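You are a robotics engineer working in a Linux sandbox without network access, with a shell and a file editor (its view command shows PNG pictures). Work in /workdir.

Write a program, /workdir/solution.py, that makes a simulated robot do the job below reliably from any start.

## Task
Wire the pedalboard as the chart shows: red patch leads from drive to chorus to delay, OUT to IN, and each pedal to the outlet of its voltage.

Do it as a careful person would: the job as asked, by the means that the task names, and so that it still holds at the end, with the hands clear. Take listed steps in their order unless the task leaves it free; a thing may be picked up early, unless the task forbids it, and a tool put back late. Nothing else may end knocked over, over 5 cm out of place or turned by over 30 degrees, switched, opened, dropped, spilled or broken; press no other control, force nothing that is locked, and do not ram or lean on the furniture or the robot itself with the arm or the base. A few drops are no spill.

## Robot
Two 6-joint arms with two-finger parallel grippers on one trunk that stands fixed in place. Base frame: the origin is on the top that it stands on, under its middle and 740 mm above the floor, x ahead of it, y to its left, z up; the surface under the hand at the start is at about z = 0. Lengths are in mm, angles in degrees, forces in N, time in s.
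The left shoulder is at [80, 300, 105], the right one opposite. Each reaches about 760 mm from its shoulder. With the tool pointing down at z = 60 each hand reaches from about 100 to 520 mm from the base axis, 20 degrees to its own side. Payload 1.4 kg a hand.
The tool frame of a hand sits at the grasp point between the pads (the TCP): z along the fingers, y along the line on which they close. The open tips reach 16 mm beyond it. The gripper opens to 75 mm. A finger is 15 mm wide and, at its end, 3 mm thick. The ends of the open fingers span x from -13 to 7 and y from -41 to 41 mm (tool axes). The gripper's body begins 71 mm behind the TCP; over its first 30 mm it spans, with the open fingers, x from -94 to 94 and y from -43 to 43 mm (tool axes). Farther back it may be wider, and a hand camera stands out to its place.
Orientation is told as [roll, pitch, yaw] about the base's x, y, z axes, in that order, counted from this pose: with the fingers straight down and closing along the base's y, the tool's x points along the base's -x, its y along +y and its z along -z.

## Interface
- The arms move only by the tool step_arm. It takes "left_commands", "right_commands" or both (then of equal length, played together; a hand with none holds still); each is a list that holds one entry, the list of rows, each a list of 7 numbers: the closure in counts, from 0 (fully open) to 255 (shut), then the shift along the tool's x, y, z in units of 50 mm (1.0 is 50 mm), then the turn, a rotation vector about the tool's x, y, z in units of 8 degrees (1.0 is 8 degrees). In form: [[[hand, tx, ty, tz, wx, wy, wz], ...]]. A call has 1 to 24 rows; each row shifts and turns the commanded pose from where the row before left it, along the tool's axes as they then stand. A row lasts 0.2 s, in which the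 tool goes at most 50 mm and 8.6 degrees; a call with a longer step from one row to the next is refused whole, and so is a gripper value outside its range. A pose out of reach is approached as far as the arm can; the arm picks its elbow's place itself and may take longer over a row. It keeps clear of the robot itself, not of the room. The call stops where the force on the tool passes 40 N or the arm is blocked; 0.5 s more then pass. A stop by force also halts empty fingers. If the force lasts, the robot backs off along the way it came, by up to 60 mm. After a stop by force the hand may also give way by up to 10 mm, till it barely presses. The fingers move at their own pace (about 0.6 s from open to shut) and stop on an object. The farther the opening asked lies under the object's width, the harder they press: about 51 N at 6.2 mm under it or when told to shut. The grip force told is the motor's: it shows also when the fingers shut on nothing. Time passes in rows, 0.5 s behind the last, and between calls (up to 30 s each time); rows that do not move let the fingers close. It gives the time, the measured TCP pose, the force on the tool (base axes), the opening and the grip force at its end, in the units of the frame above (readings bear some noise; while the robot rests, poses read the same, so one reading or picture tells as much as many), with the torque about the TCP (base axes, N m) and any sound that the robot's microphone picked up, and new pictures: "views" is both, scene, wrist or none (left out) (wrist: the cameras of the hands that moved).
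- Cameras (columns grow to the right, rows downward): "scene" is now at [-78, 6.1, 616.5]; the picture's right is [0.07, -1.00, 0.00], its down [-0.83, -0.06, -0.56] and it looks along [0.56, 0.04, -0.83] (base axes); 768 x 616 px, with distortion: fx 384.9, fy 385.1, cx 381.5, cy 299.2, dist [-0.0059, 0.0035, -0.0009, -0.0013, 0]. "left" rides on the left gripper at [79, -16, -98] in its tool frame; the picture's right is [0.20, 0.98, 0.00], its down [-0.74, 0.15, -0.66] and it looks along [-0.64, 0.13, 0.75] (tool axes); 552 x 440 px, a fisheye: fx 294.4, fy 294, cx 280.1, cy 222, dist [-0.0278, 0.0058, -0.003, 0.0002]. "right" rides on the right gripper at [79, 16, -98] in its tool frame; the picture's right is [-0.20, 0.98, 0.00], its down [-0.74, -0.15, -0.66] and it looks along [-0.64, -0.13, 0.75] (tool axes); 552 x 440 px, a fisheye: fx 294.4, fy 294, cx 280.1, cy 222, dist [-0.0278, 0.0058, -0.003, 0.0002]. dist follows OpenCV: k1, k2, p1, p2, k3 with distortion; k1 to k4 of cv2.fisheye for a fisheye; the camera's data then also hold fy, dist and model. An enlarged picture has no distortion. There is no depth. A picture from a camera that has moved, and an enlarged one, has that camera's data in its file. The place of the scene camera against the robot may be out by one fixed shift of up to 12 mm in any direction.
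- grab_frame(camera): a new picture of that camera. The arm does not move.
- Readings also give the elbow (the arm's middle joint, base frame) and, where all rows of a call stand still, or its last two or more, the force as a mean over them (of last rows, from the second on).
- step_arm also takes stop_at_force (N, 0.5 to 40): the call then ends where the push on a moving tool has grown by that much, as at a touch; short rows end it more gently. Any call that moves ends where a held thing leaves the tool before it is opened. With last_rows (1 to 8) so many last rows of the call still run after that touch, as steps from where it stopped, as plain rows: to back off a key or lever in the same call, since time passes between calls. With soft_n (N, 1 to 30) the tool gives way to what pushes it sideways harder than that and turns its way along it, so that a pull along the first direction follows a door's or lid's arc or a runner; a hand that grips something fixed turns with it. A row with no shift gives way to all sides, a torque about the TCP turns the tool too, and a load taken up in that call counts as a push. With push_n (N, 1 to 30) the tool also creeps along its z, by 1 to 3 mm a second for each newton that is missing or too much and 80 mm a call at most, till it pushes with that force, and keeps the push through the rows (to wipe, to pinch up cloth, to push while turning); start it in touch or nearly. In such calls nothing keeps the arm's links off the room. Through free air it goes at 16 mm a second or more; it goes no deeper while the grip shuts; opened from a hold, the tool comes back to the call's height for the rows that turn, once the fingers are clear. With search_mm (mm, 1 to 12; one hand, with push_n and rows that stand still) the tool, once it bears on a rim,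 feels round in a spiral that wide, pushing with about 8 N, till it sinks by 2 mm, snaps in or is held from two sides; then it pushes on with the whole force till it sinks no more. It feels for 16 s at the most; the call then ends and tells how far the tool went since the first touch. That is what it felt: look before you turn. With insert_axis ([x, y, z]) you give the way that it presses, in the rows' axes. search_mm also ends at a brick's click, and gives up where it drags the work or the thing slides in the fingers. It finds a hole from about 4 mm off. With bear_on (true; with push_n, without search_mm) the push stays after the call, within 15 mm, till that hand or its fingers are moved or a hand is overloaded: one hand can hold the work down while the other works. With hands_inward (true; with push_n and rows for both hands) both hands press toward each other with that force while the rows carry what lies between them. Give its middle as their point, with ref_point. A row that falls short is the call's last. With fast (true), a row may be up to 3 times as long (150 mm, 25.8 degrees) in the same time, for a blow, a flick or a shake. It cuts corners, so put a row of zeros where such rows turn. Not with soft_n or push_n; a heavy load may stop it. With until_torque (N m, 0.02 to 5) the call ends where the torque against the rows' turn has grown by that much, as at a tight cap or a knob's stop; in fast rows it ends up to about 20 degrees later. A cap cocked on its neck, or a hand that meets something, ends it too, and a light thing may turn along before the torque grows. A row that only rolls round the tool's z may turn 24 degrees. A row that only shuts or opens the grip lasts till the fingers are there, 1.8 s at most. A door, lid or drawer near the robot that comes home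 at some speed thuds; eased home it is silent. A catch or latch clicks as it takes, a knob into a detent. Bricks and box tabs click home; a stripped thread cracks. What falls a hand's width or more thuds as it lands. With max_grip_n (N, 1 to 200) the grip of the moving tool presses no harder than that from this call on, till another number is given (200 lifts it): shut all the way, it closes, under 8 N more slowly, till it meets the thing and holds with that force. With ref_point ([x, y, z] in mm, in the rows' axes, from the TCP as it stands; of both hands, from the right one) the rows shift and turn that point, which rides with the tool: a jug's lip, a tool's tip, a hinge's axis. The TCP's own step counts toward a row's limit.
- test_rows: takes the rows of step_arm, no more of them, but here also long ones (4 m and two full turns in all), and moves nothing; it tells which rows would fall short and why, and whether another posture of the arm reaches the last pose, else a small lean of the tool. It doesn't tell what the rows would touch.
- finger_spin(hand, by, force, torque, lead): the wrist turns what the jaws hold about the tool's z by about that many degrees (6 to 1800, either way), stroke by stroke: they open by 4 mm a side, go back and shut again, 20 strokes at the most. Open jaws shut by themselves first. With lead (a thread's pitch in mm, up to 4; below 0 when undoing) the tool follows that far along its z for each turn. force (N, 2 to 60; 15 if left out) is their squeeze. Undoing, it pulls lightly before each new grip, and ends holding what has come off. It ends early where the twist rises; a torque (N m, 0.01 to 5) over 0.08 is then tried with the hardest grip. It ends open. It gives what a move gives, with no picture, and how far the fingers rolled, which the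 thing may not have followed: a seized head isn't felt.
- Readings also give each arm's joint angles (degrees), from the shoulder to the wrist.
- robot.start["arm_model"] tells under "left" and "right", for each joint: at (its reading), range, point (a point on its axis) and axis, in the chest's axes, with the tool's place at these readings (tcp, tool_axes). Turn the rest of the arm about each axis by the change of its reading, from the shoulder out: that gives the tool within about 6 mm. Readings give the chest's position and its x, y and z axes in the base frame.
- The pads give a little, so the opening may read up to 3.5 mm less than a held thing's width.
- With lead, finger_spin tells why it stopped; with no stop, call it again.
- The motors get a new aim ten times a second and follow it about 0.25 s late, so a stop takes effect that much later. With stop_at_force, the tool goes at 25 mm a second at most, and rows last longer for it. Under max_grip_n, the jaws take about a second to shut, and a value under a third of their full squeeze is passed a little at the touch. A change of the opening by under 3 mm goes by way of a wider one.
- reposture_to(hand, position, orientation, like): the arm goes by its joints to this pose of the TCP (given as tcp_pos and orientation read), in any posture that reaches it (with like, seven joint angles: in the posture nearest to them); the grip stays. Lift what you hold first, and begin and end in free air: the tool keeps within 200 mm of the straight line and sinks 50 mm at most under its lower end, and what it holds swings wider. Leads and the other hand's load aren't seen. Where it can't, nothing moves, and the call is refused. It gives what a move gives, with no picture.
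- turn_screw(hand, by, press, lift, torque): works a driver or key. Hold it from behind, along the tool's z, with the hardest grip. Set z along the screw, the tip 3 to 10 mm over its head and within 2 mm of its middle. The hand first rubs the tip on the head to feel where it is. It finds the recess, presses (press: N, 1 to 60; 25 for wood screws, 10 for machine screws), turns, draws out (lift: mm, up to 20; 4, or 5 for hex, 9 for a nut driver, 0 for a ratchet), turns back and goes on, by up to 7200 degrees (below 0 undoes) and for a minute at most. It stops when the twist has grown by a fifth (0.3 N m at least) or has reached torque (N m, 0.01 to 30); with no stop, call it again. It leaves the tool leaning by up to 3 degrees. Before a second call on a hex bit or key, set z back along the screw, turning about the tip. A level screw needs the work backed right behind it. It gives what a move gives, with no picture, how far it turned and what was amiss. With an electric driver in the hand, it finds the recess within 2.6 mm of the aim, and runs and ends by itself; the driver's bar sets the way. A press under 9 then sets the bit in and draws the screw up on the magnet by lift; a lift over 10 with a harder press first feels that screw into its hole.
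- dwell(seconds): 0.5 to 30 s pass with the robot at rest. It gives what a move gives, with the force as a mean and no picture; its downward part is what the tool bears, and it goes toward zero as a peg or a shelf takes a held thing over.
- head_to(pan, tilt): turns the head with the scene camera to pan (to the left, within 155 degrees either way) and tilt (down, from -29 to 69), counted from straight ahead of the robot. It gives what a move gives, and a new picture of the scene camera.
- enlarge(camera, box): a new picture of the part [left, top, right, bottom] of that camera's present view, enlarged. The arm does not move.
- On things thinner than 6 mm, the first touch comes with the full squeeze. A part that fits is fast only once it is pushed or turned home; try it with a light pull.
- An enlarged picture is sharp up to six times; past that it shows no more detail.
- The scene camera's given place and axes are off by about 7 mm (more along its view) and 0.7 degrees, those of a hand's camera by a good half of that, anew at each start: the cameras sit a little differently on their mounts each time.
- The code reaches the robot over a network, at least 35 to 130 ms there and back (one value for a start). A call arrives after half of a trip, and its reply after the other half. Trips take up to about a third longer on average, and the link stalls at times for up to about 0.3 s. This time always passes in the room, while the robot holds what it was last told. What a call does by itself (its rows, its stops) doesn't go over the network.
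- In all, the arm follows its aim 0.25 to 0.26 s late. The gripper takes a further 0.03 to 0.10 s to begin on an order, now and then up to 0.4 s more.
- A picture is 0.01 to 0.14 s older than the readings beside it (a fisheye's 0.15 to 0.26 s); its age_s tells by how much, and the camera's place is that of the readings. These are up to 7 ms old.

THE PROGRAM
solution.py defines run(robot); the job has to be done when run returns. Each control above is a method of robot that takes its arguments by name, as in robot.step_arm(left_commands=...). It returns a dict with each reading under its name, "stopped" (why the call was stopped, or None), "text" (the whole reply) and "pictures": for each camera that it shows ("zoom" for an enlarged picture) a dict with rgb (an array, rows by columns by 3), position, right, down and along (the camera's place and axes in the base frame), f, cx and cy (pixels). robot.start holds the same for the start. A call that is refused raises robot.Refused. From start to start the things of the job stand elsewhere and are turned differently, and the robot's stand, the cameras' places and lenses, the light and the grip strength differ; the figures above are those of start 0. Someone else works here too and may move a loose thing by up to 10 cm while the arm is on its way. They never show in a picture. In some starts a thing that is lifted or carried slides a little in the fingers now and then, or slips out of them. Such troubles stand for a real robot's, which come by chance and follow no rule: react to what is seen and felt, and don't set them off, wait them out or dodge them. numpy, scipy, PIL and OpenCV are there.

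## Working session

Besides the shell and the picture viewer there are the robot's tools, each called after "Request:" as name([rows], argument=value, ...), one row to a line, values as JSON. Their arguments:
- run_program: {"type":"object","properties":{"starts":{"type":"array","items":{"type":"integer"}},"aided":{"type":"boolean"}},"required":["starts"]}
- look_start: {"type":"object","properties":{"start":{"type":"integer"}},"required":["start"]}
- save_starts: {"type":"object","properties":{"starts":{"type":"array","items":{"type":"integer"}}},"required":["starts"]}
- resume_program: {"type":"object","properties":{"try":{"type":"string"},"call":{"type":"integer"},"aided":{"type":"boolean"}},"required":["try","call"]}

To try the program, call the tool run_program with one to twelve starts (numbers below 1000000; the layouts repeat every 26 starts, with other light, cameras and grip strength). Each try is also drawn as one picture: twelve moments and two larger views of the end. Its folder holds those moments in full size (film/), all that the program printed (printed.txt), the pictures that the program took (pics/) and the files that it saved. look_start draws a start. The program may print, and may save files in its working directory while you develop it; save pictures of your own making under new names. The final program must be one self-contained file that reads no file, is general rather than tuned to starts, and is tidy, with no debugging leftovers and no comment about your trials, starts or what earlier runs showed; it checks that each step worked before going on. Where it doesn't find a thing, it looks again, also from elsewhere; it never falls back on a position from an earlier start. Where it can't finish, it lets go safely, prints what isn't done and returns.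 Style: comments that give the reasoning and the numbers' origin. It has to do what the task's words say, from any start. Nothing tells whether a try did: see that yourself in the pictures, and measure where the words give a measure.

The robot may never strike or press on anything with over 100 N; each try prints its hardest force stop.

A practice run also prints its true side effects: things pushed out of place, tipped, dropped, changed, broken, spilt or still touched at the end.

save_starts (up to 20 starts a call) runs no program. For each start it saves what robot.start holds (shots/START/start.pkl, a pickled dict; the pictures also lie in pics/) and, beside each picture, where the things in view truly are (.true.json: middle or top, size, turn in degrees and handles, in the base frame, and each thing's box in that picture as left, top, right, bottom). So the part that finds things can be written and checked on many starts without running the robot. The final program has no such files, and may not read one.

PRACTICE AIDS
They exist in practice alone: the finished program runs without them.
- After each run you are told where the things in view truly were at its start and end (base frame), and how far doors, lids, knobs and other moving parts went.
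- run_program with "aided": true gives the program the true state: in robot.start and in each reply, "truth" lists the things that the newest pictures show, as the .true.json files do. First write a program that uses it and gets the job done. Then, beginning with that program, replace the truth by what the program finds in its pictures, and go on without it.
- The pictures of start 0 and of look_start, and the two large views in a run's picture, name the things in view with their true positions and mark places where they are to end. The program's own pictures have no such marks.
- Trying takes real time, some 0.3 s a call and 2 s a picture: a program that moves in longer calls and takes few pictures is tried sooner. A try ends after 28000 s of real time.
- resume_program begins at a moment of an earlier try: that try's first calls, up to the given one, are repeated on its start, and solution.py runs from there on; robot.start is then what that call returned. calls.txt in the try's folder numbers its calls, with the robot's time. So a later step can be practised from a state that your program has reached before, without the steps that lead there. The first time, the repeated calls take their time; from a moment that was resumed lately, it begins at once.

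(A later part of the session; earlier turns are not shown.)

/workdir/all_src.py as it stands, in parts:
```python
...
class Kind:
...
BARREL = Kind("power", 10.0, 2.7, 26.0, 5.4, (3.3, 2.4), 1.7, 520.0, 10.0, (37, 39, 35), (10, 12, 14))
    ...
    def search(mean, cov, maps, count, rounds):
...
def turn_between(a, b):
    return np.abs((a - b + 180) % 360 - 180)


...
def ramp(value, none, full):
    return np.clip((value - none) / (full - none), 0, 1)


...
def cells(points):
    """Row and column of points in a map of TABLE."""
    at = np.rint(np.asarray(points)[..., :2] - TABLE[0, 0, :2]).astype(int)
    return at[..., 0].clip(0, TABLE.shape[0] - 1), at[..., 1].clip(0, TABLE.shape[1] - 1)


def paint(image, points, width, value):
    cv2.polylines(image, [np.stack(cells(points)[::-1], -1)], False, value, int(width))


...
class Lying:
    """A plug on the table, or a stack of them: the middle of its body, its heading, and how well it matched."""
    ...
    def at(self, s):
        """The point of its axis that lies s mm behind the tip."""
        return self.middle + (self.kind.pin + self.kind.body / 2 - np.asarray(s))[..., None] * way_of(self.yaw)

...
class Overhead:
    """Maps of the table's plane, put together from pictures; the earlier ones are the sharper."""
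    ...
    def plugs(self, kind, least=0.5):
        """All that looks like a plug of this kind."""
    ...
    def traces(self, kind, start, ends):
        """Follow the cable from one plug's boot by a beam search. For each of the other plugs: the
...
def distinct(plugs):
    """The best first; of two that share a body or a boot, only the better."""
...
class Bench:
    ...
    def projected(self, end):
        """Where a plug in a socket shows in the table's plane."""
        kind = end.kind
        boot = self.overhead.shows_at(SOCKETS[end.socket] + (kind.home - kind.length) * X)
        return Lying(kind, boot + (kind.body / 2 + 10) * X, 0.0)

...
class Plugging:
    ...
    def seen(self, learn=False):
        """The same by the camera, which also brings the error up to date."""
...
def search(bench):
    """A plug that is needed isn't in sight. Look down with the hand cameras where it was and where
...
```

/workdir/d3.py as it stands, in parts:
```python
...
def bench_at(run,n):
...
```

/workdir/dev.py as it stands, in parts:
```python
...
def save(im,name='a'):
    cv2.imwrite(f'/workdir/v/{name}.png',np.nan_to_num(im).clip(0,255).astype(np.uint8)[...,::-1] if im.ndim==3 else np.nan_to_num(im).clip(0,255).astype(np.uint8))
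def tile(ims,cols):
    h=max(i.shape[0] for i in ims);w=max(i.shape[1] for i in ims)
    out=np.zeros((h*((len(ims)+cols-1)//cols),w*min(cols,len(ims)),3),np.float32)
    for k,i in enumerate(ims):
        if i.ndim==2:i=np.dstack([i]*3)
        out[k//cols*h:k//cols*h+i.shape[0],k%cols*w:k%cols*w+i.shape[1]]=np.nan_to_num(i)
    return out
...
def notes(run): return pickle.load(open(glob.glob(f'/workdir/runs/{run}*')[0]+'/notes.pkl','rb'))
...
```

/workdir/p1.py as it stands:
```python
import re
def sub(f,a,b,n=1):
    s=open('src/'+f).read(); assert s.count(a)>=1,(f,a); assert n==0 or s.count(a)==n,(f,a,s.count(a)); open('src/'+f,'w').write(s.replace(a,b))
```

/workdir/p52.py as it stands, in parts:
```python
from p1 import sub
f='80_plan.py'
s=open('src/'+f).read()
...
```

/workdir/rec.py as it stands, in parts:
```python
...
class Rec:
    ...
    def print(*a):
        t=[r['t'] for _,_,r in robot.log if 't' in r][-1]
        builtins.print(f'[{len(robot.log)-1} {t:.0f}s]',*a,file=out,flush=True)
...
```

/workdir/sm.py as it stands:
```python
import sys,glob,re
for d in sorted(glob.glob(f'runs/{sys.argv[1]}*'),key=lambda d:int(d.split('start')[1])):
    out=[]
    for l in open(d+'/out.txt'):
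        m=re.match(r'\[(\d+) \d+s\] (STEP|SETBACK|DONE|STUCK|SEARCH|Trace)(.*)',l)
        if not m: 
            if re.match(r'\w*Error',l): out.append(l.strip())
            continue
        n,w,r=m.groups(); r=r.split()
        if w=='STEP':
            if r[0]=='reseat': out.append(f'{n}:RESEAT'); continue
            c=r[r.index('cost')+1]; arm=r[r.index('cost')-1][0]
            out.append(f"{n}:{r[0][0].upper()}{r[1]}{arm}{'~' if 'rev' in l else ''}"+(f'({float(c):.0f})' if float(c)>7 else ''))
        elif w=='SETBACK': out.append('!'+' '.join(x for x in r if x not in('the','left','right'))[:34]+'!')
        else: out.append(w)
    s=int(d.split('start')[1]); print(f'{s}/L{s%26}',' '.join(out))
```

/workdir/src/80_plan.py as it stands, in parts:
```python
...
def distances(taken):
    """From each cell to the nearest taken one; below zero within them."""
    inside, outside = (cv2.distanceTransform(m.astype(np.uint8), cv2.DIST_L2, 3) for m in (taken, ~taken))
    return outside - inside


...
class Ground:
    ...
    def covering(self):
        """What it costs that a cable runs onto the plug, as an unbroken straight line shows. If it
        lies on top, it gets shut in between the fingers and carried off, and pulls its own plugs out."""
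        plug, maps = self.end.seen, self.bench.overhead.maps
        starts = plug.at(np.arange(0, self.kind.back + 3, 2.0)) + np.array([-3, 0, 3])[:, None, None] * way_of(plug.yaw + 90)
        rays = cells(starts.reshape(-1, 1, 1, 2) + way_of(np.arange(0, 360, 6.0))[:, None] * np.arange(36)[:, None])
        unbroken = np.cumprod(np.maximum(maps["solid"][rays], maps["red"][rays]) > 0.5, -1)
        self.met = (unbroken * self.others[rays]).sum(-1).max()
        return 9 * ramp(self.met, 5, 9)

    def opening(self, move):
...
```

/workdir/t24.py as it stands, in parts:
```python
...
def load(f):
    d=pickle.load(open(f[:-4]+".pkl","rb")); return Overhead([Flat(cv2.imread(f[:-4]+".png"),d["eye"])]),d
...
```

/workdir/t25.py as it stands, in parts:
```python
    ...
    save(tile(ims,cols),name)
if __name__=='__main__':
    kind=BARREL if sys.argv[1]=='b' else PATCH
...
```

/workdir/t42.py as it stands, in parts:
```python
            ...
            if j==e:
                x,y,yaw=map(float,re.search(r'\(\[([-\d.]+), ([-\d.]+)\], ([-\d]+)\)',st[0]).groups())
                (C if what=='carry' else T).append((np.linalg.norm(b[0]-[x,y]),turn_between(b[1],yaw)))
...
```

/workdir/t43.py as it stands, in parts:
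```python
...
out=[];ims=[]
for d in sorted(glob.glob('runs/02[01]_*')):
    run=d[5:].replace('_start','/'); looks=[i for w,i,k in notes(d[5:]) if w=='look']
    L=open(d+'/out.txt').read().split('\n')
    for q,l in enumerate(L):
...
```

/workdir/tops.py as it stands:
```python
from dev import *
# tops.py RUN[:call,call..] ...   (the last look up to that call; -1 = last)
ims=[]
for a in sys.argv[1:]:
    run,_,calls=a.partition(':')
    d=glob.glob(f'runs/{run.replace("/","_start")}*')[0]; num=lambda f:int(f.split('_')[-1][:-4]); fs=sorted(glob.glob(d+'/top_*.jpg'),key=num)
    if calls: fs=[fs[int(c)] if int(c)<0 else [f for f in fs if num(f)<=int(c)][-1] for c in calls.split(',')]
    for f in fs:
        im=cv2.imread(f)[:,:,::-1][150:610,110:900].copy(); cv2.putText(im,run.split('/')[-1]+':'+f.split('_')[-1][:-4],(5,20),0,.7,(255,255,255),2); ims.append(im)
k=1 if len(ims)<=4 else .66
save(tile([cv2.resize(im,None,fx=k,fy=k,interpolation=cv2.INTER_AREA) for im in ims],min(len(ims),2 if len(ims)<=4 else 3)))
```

View /workdir/v/a.png

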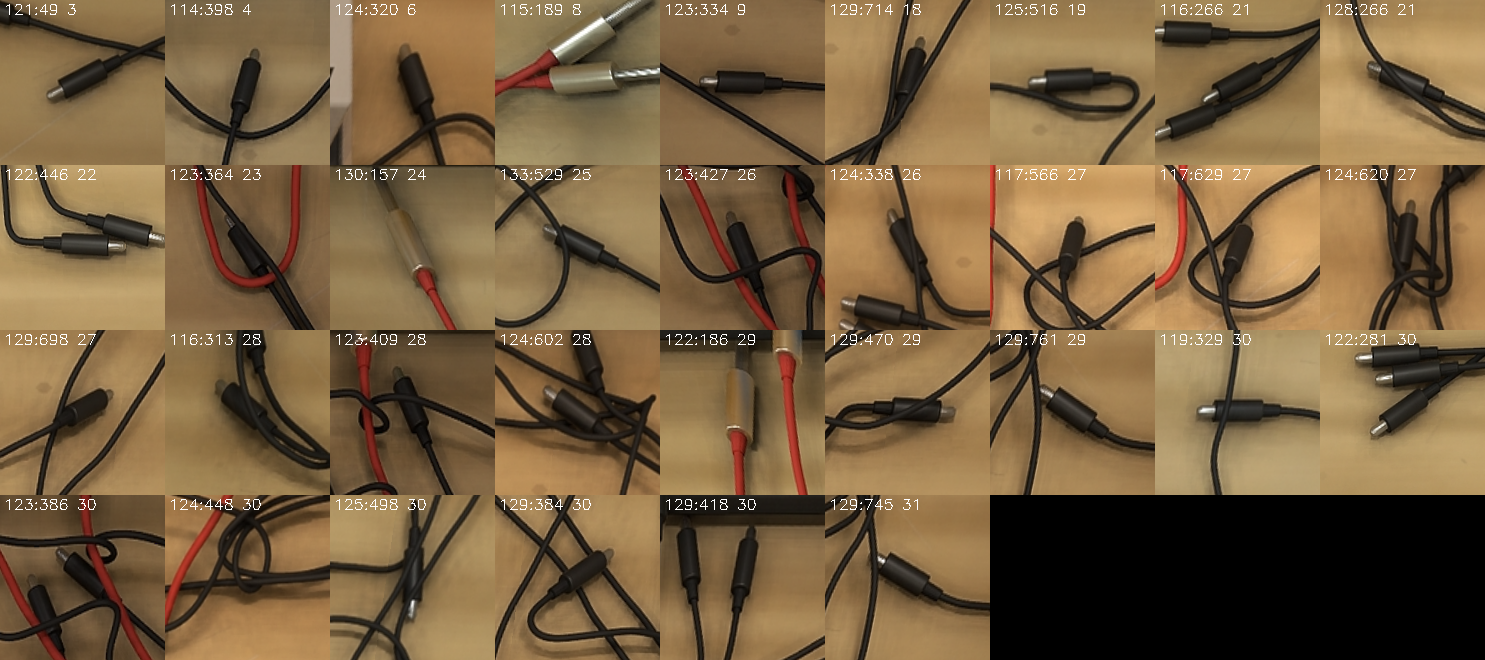

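```bash
cd /workdir && python - <<'E'
from p1 import sub
sub('80_plan.py','''        self.met = (unbroken * self.others[rays]).sum(-1).max()
        return 9 * ramp(self.met, 5, 9)
''','''        foreign = self.others & (distances(self.bench.overhead.board) > 12)       # the board and its shadow are dark too
        return 9 * ramp((unbroken * foreign[rays]).sum(-1).max(), 9, 17)
''')
E
cat > t44.py <<'E'
from d3 import *
from multiprocessing import Pool
def job(d):
    run=d[5:].replace('_start','/'); out=[]
    for w,n,k in notes(d[5:]):
        if w!='look' or not any(k['sockets'][4:]): continue
        if run=='021/124' and n>340 or run=='021/125' and n>420 or run=='021/129' and n>480: break
        b=bench_at(run,n); es=b.ends[4:]
        P=[b.projected(e) if e.socket else e.seen for e in es]; idx=[i for i in range(6) if P[i]]
        J=np.full((6,6),np.inf)
        for i in idx:
            t=b.overhead.traces(BARREL,P[i],[P[j] for j in idx])
            for j,r in zip(idx,t): J[i,j]=r[0]
        out.append((run,n,[e.socket for e in es],np.minimum(J,J.T),idx))
    return out
if __name__=='__main__':
    ds=[d for d in sorted(glob.glob('runs/02[01]_*')) if d[-3:] not in ('116','117')]
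    pickle.dump(sum(Pool(os.cpu_count()).map(job,ds),[]),open('v/j.pkl','wb'))
E
nproc; time python t44.py; python - <<'E'
import pickle,numpy as np
np.set_printoptions(precision=1,suppress=True,linewidth=200)
R=pickle.load(open('/workdir/v/j.pkl','rb')); T={};F={}
for run,n,S,J,idx in R:
    for i in idx:
        for j in idx:
            if i<j: (T if j==i^1 else F).setdefault(bool(S[i])+bool(S[j]),[]).append(min(J[i,j],99))
for k in (0,1,2): print(k,len(T[k]),np.percentile(T[k],[25,50,75,90,95,98,100]),len(F[k]),np.percentile(F[k],[0,1,2,5,10,25,50]))
for run,n,S,J,idx in R:
    if all(S): print(run,[round(J[i,i+1],1) for i in (0,2,4)],sorted(round(J[i,j],1) for i in range(6) for j in range(i) if j!=i^1 and (S[i][0]=='supply')!=(S[j][0]=='supply'))[:3])
E
```

```text
2
0 311 [ 2.6  2.8  4.8 44.7 99.  99.  99. ] 720 [ 1.8  3.7  4.4  5.4  7.6 42.  99. ]
1 111 [ 3.7  4.3  9.6 77.  98.2 99.  99. ] 1522 [ 2.7  3.4  3.9  5.3  6.5 12.4 99. ]
2 310 [ 6.1  7.1  9.9 99.  99.  99.  99. ] 686 [ 2.9  3.3  4.1  4.5  5.4  7.6 11.4]
020/114 [np.float64(8.7), np.float64(6.4), np.float64(401.6)] [np.float64(8.6), np.float64(8.8), np.float64(11.8)]
020/114 [np.float64(8.7), np.float64(6.4), np.float64(401.6)] [np.float64(8.6), np.float64(8.8), np.float64(11.8)]
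020/115 [np.float64(7.9), np.float64(6.5), np.float64(5.0)] [np.float64(3.1), np.float64(3.3), np.float64(5.3)]
020/115 [np.float64(7.9), np.float64(6.5), np.float64(5.0)] [np.float64(3.1), np.float64(3.3), np.float64(5.3)]
020/118 [np.float64(7.3), np.float64(346.1), np.float64(6.7)] [np.float64(5.9), np.float64(5.9), np.float64(11.4)]
020/118 [np.float64(7.3), np.float64(346.1), np.float64(6.7)] [np.float64(5.9), np.float64(5.9), np.float64(11.4)]
020/119 [np.float64(5.9), np.float64(6.4), np.float64(5.4)] [np.float64(6.0), np.float64(6.9), np.float64(10.3)]
020/119 [np.float64(5.9), np.float64(6.4), np.float64(5.4)] [np.float64(6.0), np.float64(6.9), np.float64(10.3)]
020/120 [np.float64(5.4), np.float64(7.9), np.float64(416.8)] [np.float64(4.3), np.float64(5.1), np.float64(5.7)]
020/120 [np.float64(5.4), np.float64(7.9), np.float64(416.8)] [np.float64(4.3), np.float64(5.1), np.float64(5.7)]
020/121 [np.float64(9.5), np.float64(8.2), np.float64(76.4)] [np.float64(4.7), np.float64(4.9), np.float64(7.1)]
020/121 [np.float64(9.5), np.float64(8.2), np.float64(76.4)] [np.float64(4.7), np.float64(4.9), np.float64(7.1)]
020/122 [np.float64(33.6), np.float64(10.6), np.float64(10.1)] [np.float64(8.6), np.float64(9.0), np.float64(10.2)]
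020/122 [np.float64(33.6), np.float64(10.6), np.float64(10.1)] [np.float64(8.6), np.float64(9.0), np.float64(10.2)]
020/123 [np.float64(6.8), np.float64(9.0), np.float64(8.3)] [np.float64(6.2), np.float64(8.9), np.float64(9.2)]
020/123 [np.float64(6.8), np.float64(9.0), np.float64(8.3)] [np.float64(6.2), np.float64(8.9), np.float64(9.2)]
021/126 [np.float64(7.8), np.float64(8.8), np.float64(428.4)] [np.float64(7.7), np.float64(9.5), np.float64(16.3)]
021/127 [np.float64(6.7), np.float64(7.5), np.float64(5.8)] [np.float64(4.4), np.float64(4.6), np.float64(5.9)]
021/128 [np.float64(6.1), np.float64(8.8), np.float64(5.2)] [np.float64(3.3), np.float64(4.8), np.float64(5.8)]
021/130 [np.float64(301.7), np.float64(6.8), np.float64(5.4)] [np.float64(4.1), np.float64(11.8), np.float64(18.4)]
021/131 [np.float64(8.8), np.float64(8.1), np.float64(8.1)] [np.float64(7.0), np.float64(8.3), np.float64(9.0)]
021/132 [np.float64(5.7), np.float64(5.4), np.float64(7.8)] [np.float64(4.1), np.float64(4.3), np.float64(8.1)]
021/133 [np.float64(8.7), np.float64(6.5), np.float64(5.6)] [np.float64(4.5), np.float64(5.9), np.float64(7.7)]
real	3m6.441s
user	5m48.561s
sys	0m3.186s
```

```bash
cd /workdir && cat > t45.py <<'E'
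# cache detections and trace costs of all looks
from d3 import *
from multiprocessing import Pool
import re
def job(d):
    run=d[5:].replace('_start','/'); out=[]; L=open(d+'/out.txt').read().split('\n'); num=lambda l:int(l[1:].split()[0])
    prev=None; places=[[] for _ in range(10)]; stirred=[0]*10; laid=[0]*10
    for w,n,k in notes(d[5:]):
        if w!='look': continue
        if run=='021/124' and n>340 or run=='021/125' and n>440 or run=='021/129' and n>480 or run=='020/116' and n>270 or run=='020/117' and n>400 or all(k['sockets']): break
        b=bench_at(run,n); es=b.ends[4:]
        if prev is not None:
            seg=[l for l in L if l.startswith('[') and prev<=num(l)<n]
            for l in seg:
                m=re.search(r'STEP (plug|carry|tow) (\d)',l)
                if m:
                    e=int(m[2]); stirred[e]=stirred[e^1]=1
                    if m[1]!='plug' and not any('SETBACK' in x for x in seg):
                        x,y,yaw=map(float,re.search(r'\(\[([-\d.]+), ([-\d.]+)\], ([-\d]+)\)',l).groups())
                        places[e]=places[e]*(m[1]=='tow')+[(np.array([x,y]),yaw)]; laid[e]=m[1]=='carry'
        plugged={e:b.projected(e) for e in es if e.socket}; free=[e for e in es if not e.socket]; o=b.overhead
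        found=[p for p in distinct(o.plugs(BARREL)) if all(np.linalg.norm(p.middle-q.middle)>14 or turn_between(p.yaw,q.yaw)>20 for q in plugged.values())][:len(free)+2]
        for end in es[::2]:
            if end in plugged and end.mate in plugged:
                c,line=o.traces(BARREL,plugged[end],[plugged[end.mate]])[0]
                if c<20: paint(o.claimed,line,4,1)
        anchors=[e.mate for e in free if e.mate in plugged]; starts=found+[plugged[e] for e in anchors]
        J=np.array([[t[0] for t in o.traces(BARREL,s,starts)[:-1]] for s in starts]).reshape(len(starts),len(starts))
        fi=[b.ends.index(e) for e in free]
        truth=[next((i for i,p in enumerate(found) if e.seen and np.linalg.norm(p.middle-e.seen.middle)<6),-1) for e in free]
        out.append(dict(run=run,n=n,found=[(p.middle,p.yaw,p.score) for p in found],J=J,free=fi,anchors=[b.ends.index(e) for e in anchors],truth=truth,places=[list(places[i]) for i in fi],stirred=[stirred[i] for i in fi],laid=[laid[i] for i in fi]))
        for i in fi:
            e=b.ends[i]
            if e.seen: places[i]=[(e.seen.middle,e.seen.yaw)]; stirred[i]=laid[i]=0
        prev=n
    return out
if __name__=='__main__':
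    ds=sorted(glob.glob('runs/02[01]_*')+glob.glob('runs/019_*'))
    pickle.dump(sum(Pool(2).map(job,ds,1),[]),open('v/j.pkl','wb'))
E
time python t45.py
```

```text
Still running in the background as job /tmp/bash_jobs.1000/72a9b4d52993 (pid 9651).
```

```bash
cd /workdir && cat > t46.py <<'E'
from dev import *
R=pickle.load(open('v/j.pkl','rb'))
def evaluate(r,wt,cap,miss,ws,un,st,laid):
    found,free=r['found'],r['free']; n=len(found); J=r['J']
    J=np.pad(np.minimum(np.minimum(J,J.T),cap),(0,1),constant_values=cap)
    for i,j in np.ndindex(n,n): J[i,j]+=min(np.linalg.norm(found[i][0]-found[j][0])/30,3.5)
    if 'ways' not in r: r['ways']=np.array([w for w in itertools.product(range(-1,n),repeat=len(free)) if len(set(w)-{-1})==len(w)-w.count(-1)])
    ways=r['ways']; cost=np.zeros(len(ways))
    for k,e in enumerate(free):
        own=[ws*max(.88-p[2],0) for p in found]
        for i,p in enumerate(found if r['places'][k] else []):
            m=min(np.linalg.norm(p[0]-q[0])+turn_between(p[1],q[1])/4 for q in r['places'][k])
            own[i]+=(laid if r['laid'][k] else st if r['stirred'][k] else un)(m)
        cost+=np.array(own+[miss])[ways[:,k]]
        cost+=wt*(J[ways[:,k],n+r['anchors'].index(e^1)] if e^1 in r['anchors'] else J[ways[:,k],ways[:,free.index(e^1)]]/2)
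    # lead of each plug
    lead=np.full((len(ways),n+1),-1)
    for k,e in enumerate(free): lead[np.arange(len(ways)),ways[:,k]]=e//2
    t=np.full(n+1,-1)
    for k,e in enumerate(free): t[r['truth'][k]]=e//2
    same=(lead[:,:n]==t[:n]).all(1)
    if not any(r['places']):
        P=lambda l:(l[...,:n,None]==l[...,None,:n])&(l[...,:n,None]>=0); same=(P(lead)==P(t)).all((1,2))
    return (cost[~same].min() if (~same).any() else 99)-cost[same].min(), ways[cost.argmin()]
sets={'old':(1,14,9,20,lambda m:min(m/5,4)+m/70,lambda m:min(m/5,1.5)+m/70,lambda m:min(m/5,1.5)+m/70),
'new':(.4,14,12,25,lambda m:min(m/3,6)+m/60,lambda m:min(m/5,1.5)+m/60,lambda m:min(m/5,1.5)+m/12),
'new2':(.5,14,11,30,lambda m:min(m/3,5)+m/60,lambda m:min(m/5,1.5)+m/60,lambda m:min(m/5,1.5)+m/12)}
if __name__=='__main__':
  res={k:[evaluate(r,*v) for r in R if r['free']] for k,v in sets.items()}; Q=[r for r in R if r['free']]
  for k in res: print(k,len(Q),np.percentile([m for m,_ in res[k]],[0,1,2,5,10,25,50]))
  for i,r in enumerate(Q):
    if min(res[k][i][0] for k in res)<1.5: print(r['run'],r['n'],[round(float(res[k][i][0]),1) for k in res],r['free'],r['truth'],res['new'][i][1],[round(float(p[2]),2) for p in r['found']])
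E
sleep 200; cat /tmp/bash_jobs.1000/72a9b4d52993/rc /tmp/bash_jobs.1000/72a9b4d52993/stderr
```

```text
0

real	10m18.491s
user	19m55.140s
sys	0m9.184s
```

```bash
cd /workdir && python t46.py
```

```text
old 653 [-3.24  0.19  0.86  1.72  3.77  6.97  9.9 ]
new 653 [-6.16 -1.77 -0.11  1.36  2.98  8.6  11.33]
new2 653 [-5.98 -1.83 -0.36  1.5   3.32  7.85 10.57]
019/105 168 [1.5, -3.3, -1.6] [4, 5, 6, 7, 8, 9] [0, 1, -1, -1, 3, 2] [ 0  1  3 -1 -1  2] [1.0, 1.0, 0.88, 0.69, 0.64, 0.59, 0.55, 0.51]
019/105 262 [2.4, -0.4, -2.9] [4, 5, 6, 7, 8, 9] [0, 1, 6, 7, -1, 2] [ 0  1 -1 -1  6  2] [1.0, 1.0, 0.89, 0.62, 0.55, 0.54, 0.52, 0.5]
019/105 293 [3.4, 1.6, 1.3] [4, 5, 6, 7, 8, 9] [0, 1, 3, 6, -1, 2] [ 0  1  3  6 -1  2] [1.0, 1.0, 0.87, 0.69, 0.66, 0.51, 0.5]
019/105 309 [0.9, -2.0, -3.3] [4, 5, 6, 7, 8, 9] [0, 1, 3, -1, 5, 2] [ 0  1 -1 -1  3  2] [1.0, 1.0, 0.88, 0.86, 0.61, 0.56]
019/105 342 [1.7, -2.4, -2.1] [4, 5, 6, 7, 8, 9] [0, 1, -1, -1, 4, 2] [ 0  1  4 -1 -1  2] [1.0, 1.0, 0.88, 0.62, 0.52]
019/105 408 [2.9, 0.4, 0.8] [4, 5, 6, 7, 8, 9] [0, 1, 7, 5, -1, 2] [ 0  1  7  5 -1  2] [1.0, 1.0, 0.88, 0.72, 0.58, 0.55, 0.52, 0.51]
019/105 474 [3.4, 1.1, 1.4] [4, 5, 6, 7, 8, 9] [0, 1, 6, 5, -1, 2] [ 0  1  6  5 -1  2] [1.0, 1.0, 0.88, 0.65, 0.61, 0.55, 0.52]
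019/105 555 [3.2, 0.7, 0.7] [4, 5, 6, 7, 8, 9] [0, 1, 6, 5, -1, 2] [ 0  1  6  5 -1  2] [1.0, 1.0, 0.88, 0.68, 0.54, 0.51, 0.51]
019/105 571 [3.4, 1.1, 0.2] [4, 5, 6, 7, 8, 9] [0, 1, 4, 6, -1, 2] [ 0  1  4  6 -1  2] [1.0, 1.0, 0.88, 0.65, 0.56, 0.56, 0.52]
019/105 604 [3.7, 1.7, 0.9] [4, 5, 6, 7, 8, 9] [0, 1, 3, 5, -1, 2] [ 0  1  3  5 -1  2] [1.0, 1.0, 0.88, 0.78, 0.67, 0.5]
019/107 523 [-0.4, 0.3, 0.3] [8, 9] [0, 1] [0 1] [1.0, 1.0, 0.97, 0.56]
019/107 540 [1.1, 6.1, 6.1] [8, 9] [0, 1] [0 1] [1.0, 1.0, 0.96, 0.53]
019/107 557 [1.0, 5.7, 5.7] [8, 9] [0, 1] [0 1] [1.0, 1.0, 0.96, 0.54]
019/108 72 [1.4, 1.2, 1.2] [4, 5, 6, 7, 8, 9] [2, 3, 4, 5, 1, 0] [2 3 4 5 1 0] [1.0, 1.0, 1.0, 1.0, 0.96, 0.95, 0.58]
019/108 201 [0.9, 1.8, 0.7] [4, 5, 6, 8, 9] [2, 3, 4, 1, 0] [2 3 4 1 0] [1.0, 1.0, 1.0, 1.0, 0.92, 0.53]
019/108 295 [1.4, 1.8, 3.3] [4, 5, 6, 8, 9] [0, 1, 2, 3, -1] [ 0  1  2  3 -1] [1.0, 1.0, 1.0, 0.92, 0.6, 0.59]
019/108 502 [1.4, 5.7, 4.4] [8, 9] [0, 1] [0 1] [1.0, 1.0, 0.61]
019/109 221 [1.8, 1.1, 2.3] [4, 5, 6, 8, 9] [0, 3, 1, -1, 2] [ 0  3  1 -1  2] [1.0, 1.0, 1.0, 0.99, 0.68, 0.61, 0.56]
019/109 244 [1.5, 0.1, -0.8] [4, 5, 6, 8, 9] [0, 2, 1, 4, 3] [0 2 1 4 3] [1.0, 1.0, 0.99, 0.98, 0.66, 0.58]
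019/110 361 [0.6, 5.1, 3.8] [8, 9] [1, 0] [0 1] [1.0, 0.96, 0.57]
019/110 435 [1.7, 0.8, 3.6] [8] [-1] [-1] [0.53]
019/110 459 [1.2, 0.2, 2.9] [8] [-1] [-1] [0.59, 0.54]
019/110 483 [1.7, 0.9, 3.7] [8] [-1] [-1] [0.56, 0.51]
019/110 532 [1.3, 1.6, 1.8] [8] [0] [0] [0.97, 0.83]
019/110 601 [0.9, 0.9, 0.9] [8] [0] [0] [0.9, 0.89]
019/110 616 [0.2, 0.2, 0.2] [8] [1] [1] [0.94, 0.94]
019/110 631 [0.1, 0.2, 0.2] [8] [1] [1] [0.95, 0.95, 0.63]
019/110 645 [1.4, 1.4, 1.4] [8] [1] [1] [0.97, 0.96, 0.6]
019/110 686 [-0.8, -0.9, -0.9] [8] [0] [1] [0.97, 0.97, 0.53]
019/112 368 [1.3, 5.9, 4.6] [4, 5, 6, 7, 8, 9] [0, 4, 2, 5, 3, 1] [0 4 2 5 3 1] [1.0, 1.0, 1.0, 1.0, 1.0, 1.0, 0.61, 0.59]
020/116 94 [0.9, 0.5, 0.6] [4, 5, 6, 7, 8, 9] [4, 2, 0, 3, 1, 5] [4 2 0 3 1 5] [1.0, 1.0, 1.0, 1.0, 1.0, 1.0, 0.5]
020/117 306 [1.5, -0.5, -0.4] [4, 8, 9] [1, 0, 4] [1 0 3] [1.0, 1.0, 0.83, 0.75, 0.73]
020/117 398 [-3.2, -0.2, -3.3] [8, 9] [0, 1] [ 0 -1] [1.0, 0.52]
020/122 281 [0.1, -0.1, -0.1] [4, 5, 6, 7, 9] [0, 1, 3, -1, 2] [ 0  1  2 -1  3] [1.0, 1.0, 0.96, 0.93, 0.53, 0.52]
020/122 298 [0.8, -6.2, -6.0] [4, 5, 6, 7, 9] [2, 3, 0, 1, 4] [2 3 4 0 1] [1.0, 1.0, 1.0, 1.0, 1.0, 0.56, 0.51]
020/122 315 [3.1, -4.7, -2.8] [4, 5, 6, 7, 9] [0, 1, 4, 3, 2] [0 1 2 3 4] [1.0, 1.0, 1.0, 0.94, 0.91, 0.65, 0.56]
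020/123 32 [3.1, 1.2, 1.5] [4, 5, 6, 7, 8, 9] [0, 3, 1, 2, 4, 5] [0 3 1 2 4 5] [1.0, 1.0, 1.0, 1.0, 0.98, 0.97, 0.67]
020/123 253 [1.7, 2.0, 1.4] [4, 5, 7, 8, 9] [3, -1, 2, 1, 0] [ 3 -1  2  1  0] [1.0, 0.97, 0.94, 0.77]
020/123 270 [0.7, -1.9, -1.2] [4, 5, 7, 8, 9] [4, -1, 0, 1, 2] [4 3 0 1 2] [1.0, 1.0, 0.93, 0.8, 0.77]
020/123 458 [0.3, 1.5, -1.1] [5] [0] [0] [0.55]
021/124 6 [2.5, 1.0, 1.3] [4, 5, 6, 7, 8, 9] [0, 1, 2, 3, 4, 5] [0 1 2 3 4 5] [1.0, 1.0, 1.0, 0.99, 0.89, 0.85]
021/124 338 [0.9, 1.0, 1.1] [4, 6, 7] [0, 1, 2] [0 1 2] [0.95, 0.86, 0.84, 0.77, 0.51]
021/125 385 [2.8, -0.7, 1.8] [4, 5, 6, 7] [1, 2, 0, -1] [1 2 0 3] [1.0, 0.91, 0.88, 0.65]
021/125 417 [2.1, -1.6, 0.7] [5, 6, 7] [0, 1, -1] [0 1 2] [1.0, 1.0, 0.69, 0.52]
021/125 435 [0.1, -6.1, -5.9] [5, 6, 7] [1, -1, 0] [ 0 -1  1] [1.0, 0.99, 0.67, 0.62, 0.54]
021/129 418 [0.2, 0.1, -0.9] [8, 9] [-1, 1] [-1  1] [0.7, 0.68, 0.63, 0.57]
```

```bash
cd /workdir && python tops.py 020/122:250,281,298,315,340,380; python sm.py 020 | grep "^122"
```

```text
122/L18 33:T6r(7) 52:P3l 83:P2l 114:P1l 141:T0l(9) 156:T0l(11) 173:T0l(8) !hand holds 5.3 mm instead of 4.6! 189:P0l(8) 220:P8r 251:T9r(13) 267:T9r(17) 282:C9r~(14) 299:C9r~(8) 316:C9r(9) 337:P9l 373:P4r 401:C5r(7) 420:P5l 449:P6l 480:P7l DONE
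```

View /workdir/v/a.png

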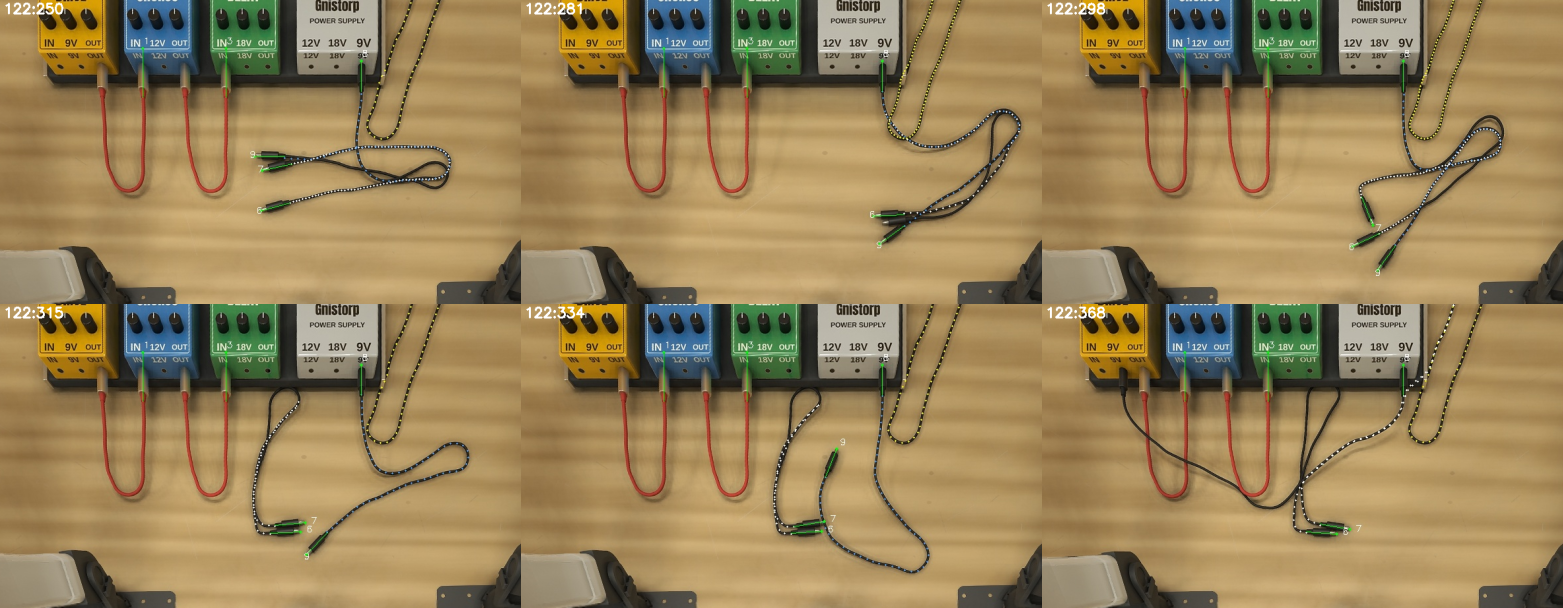

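```bash
cd /workdir && cat > t47.py <<'E'
# cache of maps for the tracer's benchmark
from d3 import *
out=[]
for d in sorted(glob.glob('runs/02[01]_*')):
    if d[-3:] in ('116','117'): continue
    run=d[5:].replace('_start','/'); ls=[(n,k) for w,n,k in notes(d[5:]) if w=='look' and sum(map(bool,k['sockets'][4:]))>=1]
    ls=[(n,k) for n,k in ls if not(run=='021/124' and n>340 or run=='021/125' and n>420 or run=='021/129' and n>480 or run=='020/122' and 270<n<310)]
    last=None
    for n,k in ls:
        if k['sockets'][4:]==last: continue
        last=k['sockets'][4:]
        b=bench_at(run,n); es=b.ends[4:]; o=b.overhead
        P=[b.projected(e) if e.socket else e.seen for e in es]
        out.append((run,n,[e.socket for e in es],[p and (p.middle,p.yaw) for p in P],{m:(o.maps[m]*255).astype(np.uint8) for m in ('black','hidden','red')},o.rgb.clip(0,255).astype(np.uint8),o.eye))
pickle.dump(out,open('v/tr.pkl','wb')); print(len(out))
E
python t47.py; cat > t48.py <<'E'
from dev import *
from multiprocessing import Pool
import time
D=pickle.load(open('v/tr.pkl','rb'))
def mk(c):
    run,n,S,P,maps,rgb,eye=c; o=Overhead.__new__(Overhead); o.maps={k:v.astype(np.float32)/255 for k,v in maps.items()}; o.claimed=0*o.maps['red']; o.rgb=rgb; o.eye=eye
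    return o,[p and Lying(BARREL,*p) for p in P]
def job(q):
    o,P=mk(D[q]); idx=[i for i in range(6) if P[i]]; J=np.full((6,6),np.inf); Ls={}
    for i in idx:
        t=o.traces(BARREL,P[i],[P[j] for j in idx])
        for j,r in zip(idx,t): J[i,j]=r[0]; Ls[i,j]=r[1]
    return J,Ls
if __name__=='__main__':
    t0=time.time(); R=Pool(2).map(job,range(len(D)),4); T=[];F=[];bad=[]
    pickle.dump(R,open('v/tr_res.pkl','wb'))
    for q,(J,Ls) in enumerate(R):
        P=D[q][3]; M=np.minimum(J,J.T)
        for i in range(6):
            for j in range(i):
                if P[i] and P[j]:
                    (T if j==i^1 else F).append(M[i,j])
                    if j==i^1 and M[i,j]>14: bad.append((q,i,j,M[i,j]))
    T,F=np.array(T),np.array(F); print(round(time.time()-t0),len(T),'true >10,14,20',[(T>c).mean().round(3) for c in (10,14,20)],'false <6,10,14',[(F<c).mean().round(3) for c in (6,10,14)])
    ims=[];seen=set()
    for q,i,j,c in bad:
        if (D[q][0],i) in seen: continue
        seen.add((D[q][0],i)); o,P=mk(D[q]); im=o.rgb.copy(); J,Ls=R[q]
        l=Ls[(i,j) if J[i,j]<J[j,i] else (j,i)]
        for p in l if l is not None else []: cv2.circle(im,tuple(int(v) for v in cells(p)[::-1]),1,(0,255,255),-1)
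        for k in (i,j): cv2.circle(im,tuple(int(v) for v in cells(P[k].at(46))[::-1]),3,(0,255,0),-1)
        im=np.ascontiguousarray(im[::-1,::-1][230:600,230:800]); cv2.putText(im,f'{D[q][0]}:{D[q][1]} {c:.0f}',(5,20),0,.6,(255,255,255),2); ims.append(cv2.resize(im,None,fx=.68,fy=.68,interpolation=cv2.INTER_AREA))
    if ims: save(tile(ims[:16],4))
E
python t48.py
```

```text
102
58 300 true >10,14,20 [np.float64(0.17), np.float64(0.153), np.float64(0.15)] false <6,10,14 [np.float64(0.098), np.float64(0.264), np.float64(0.332)]
```

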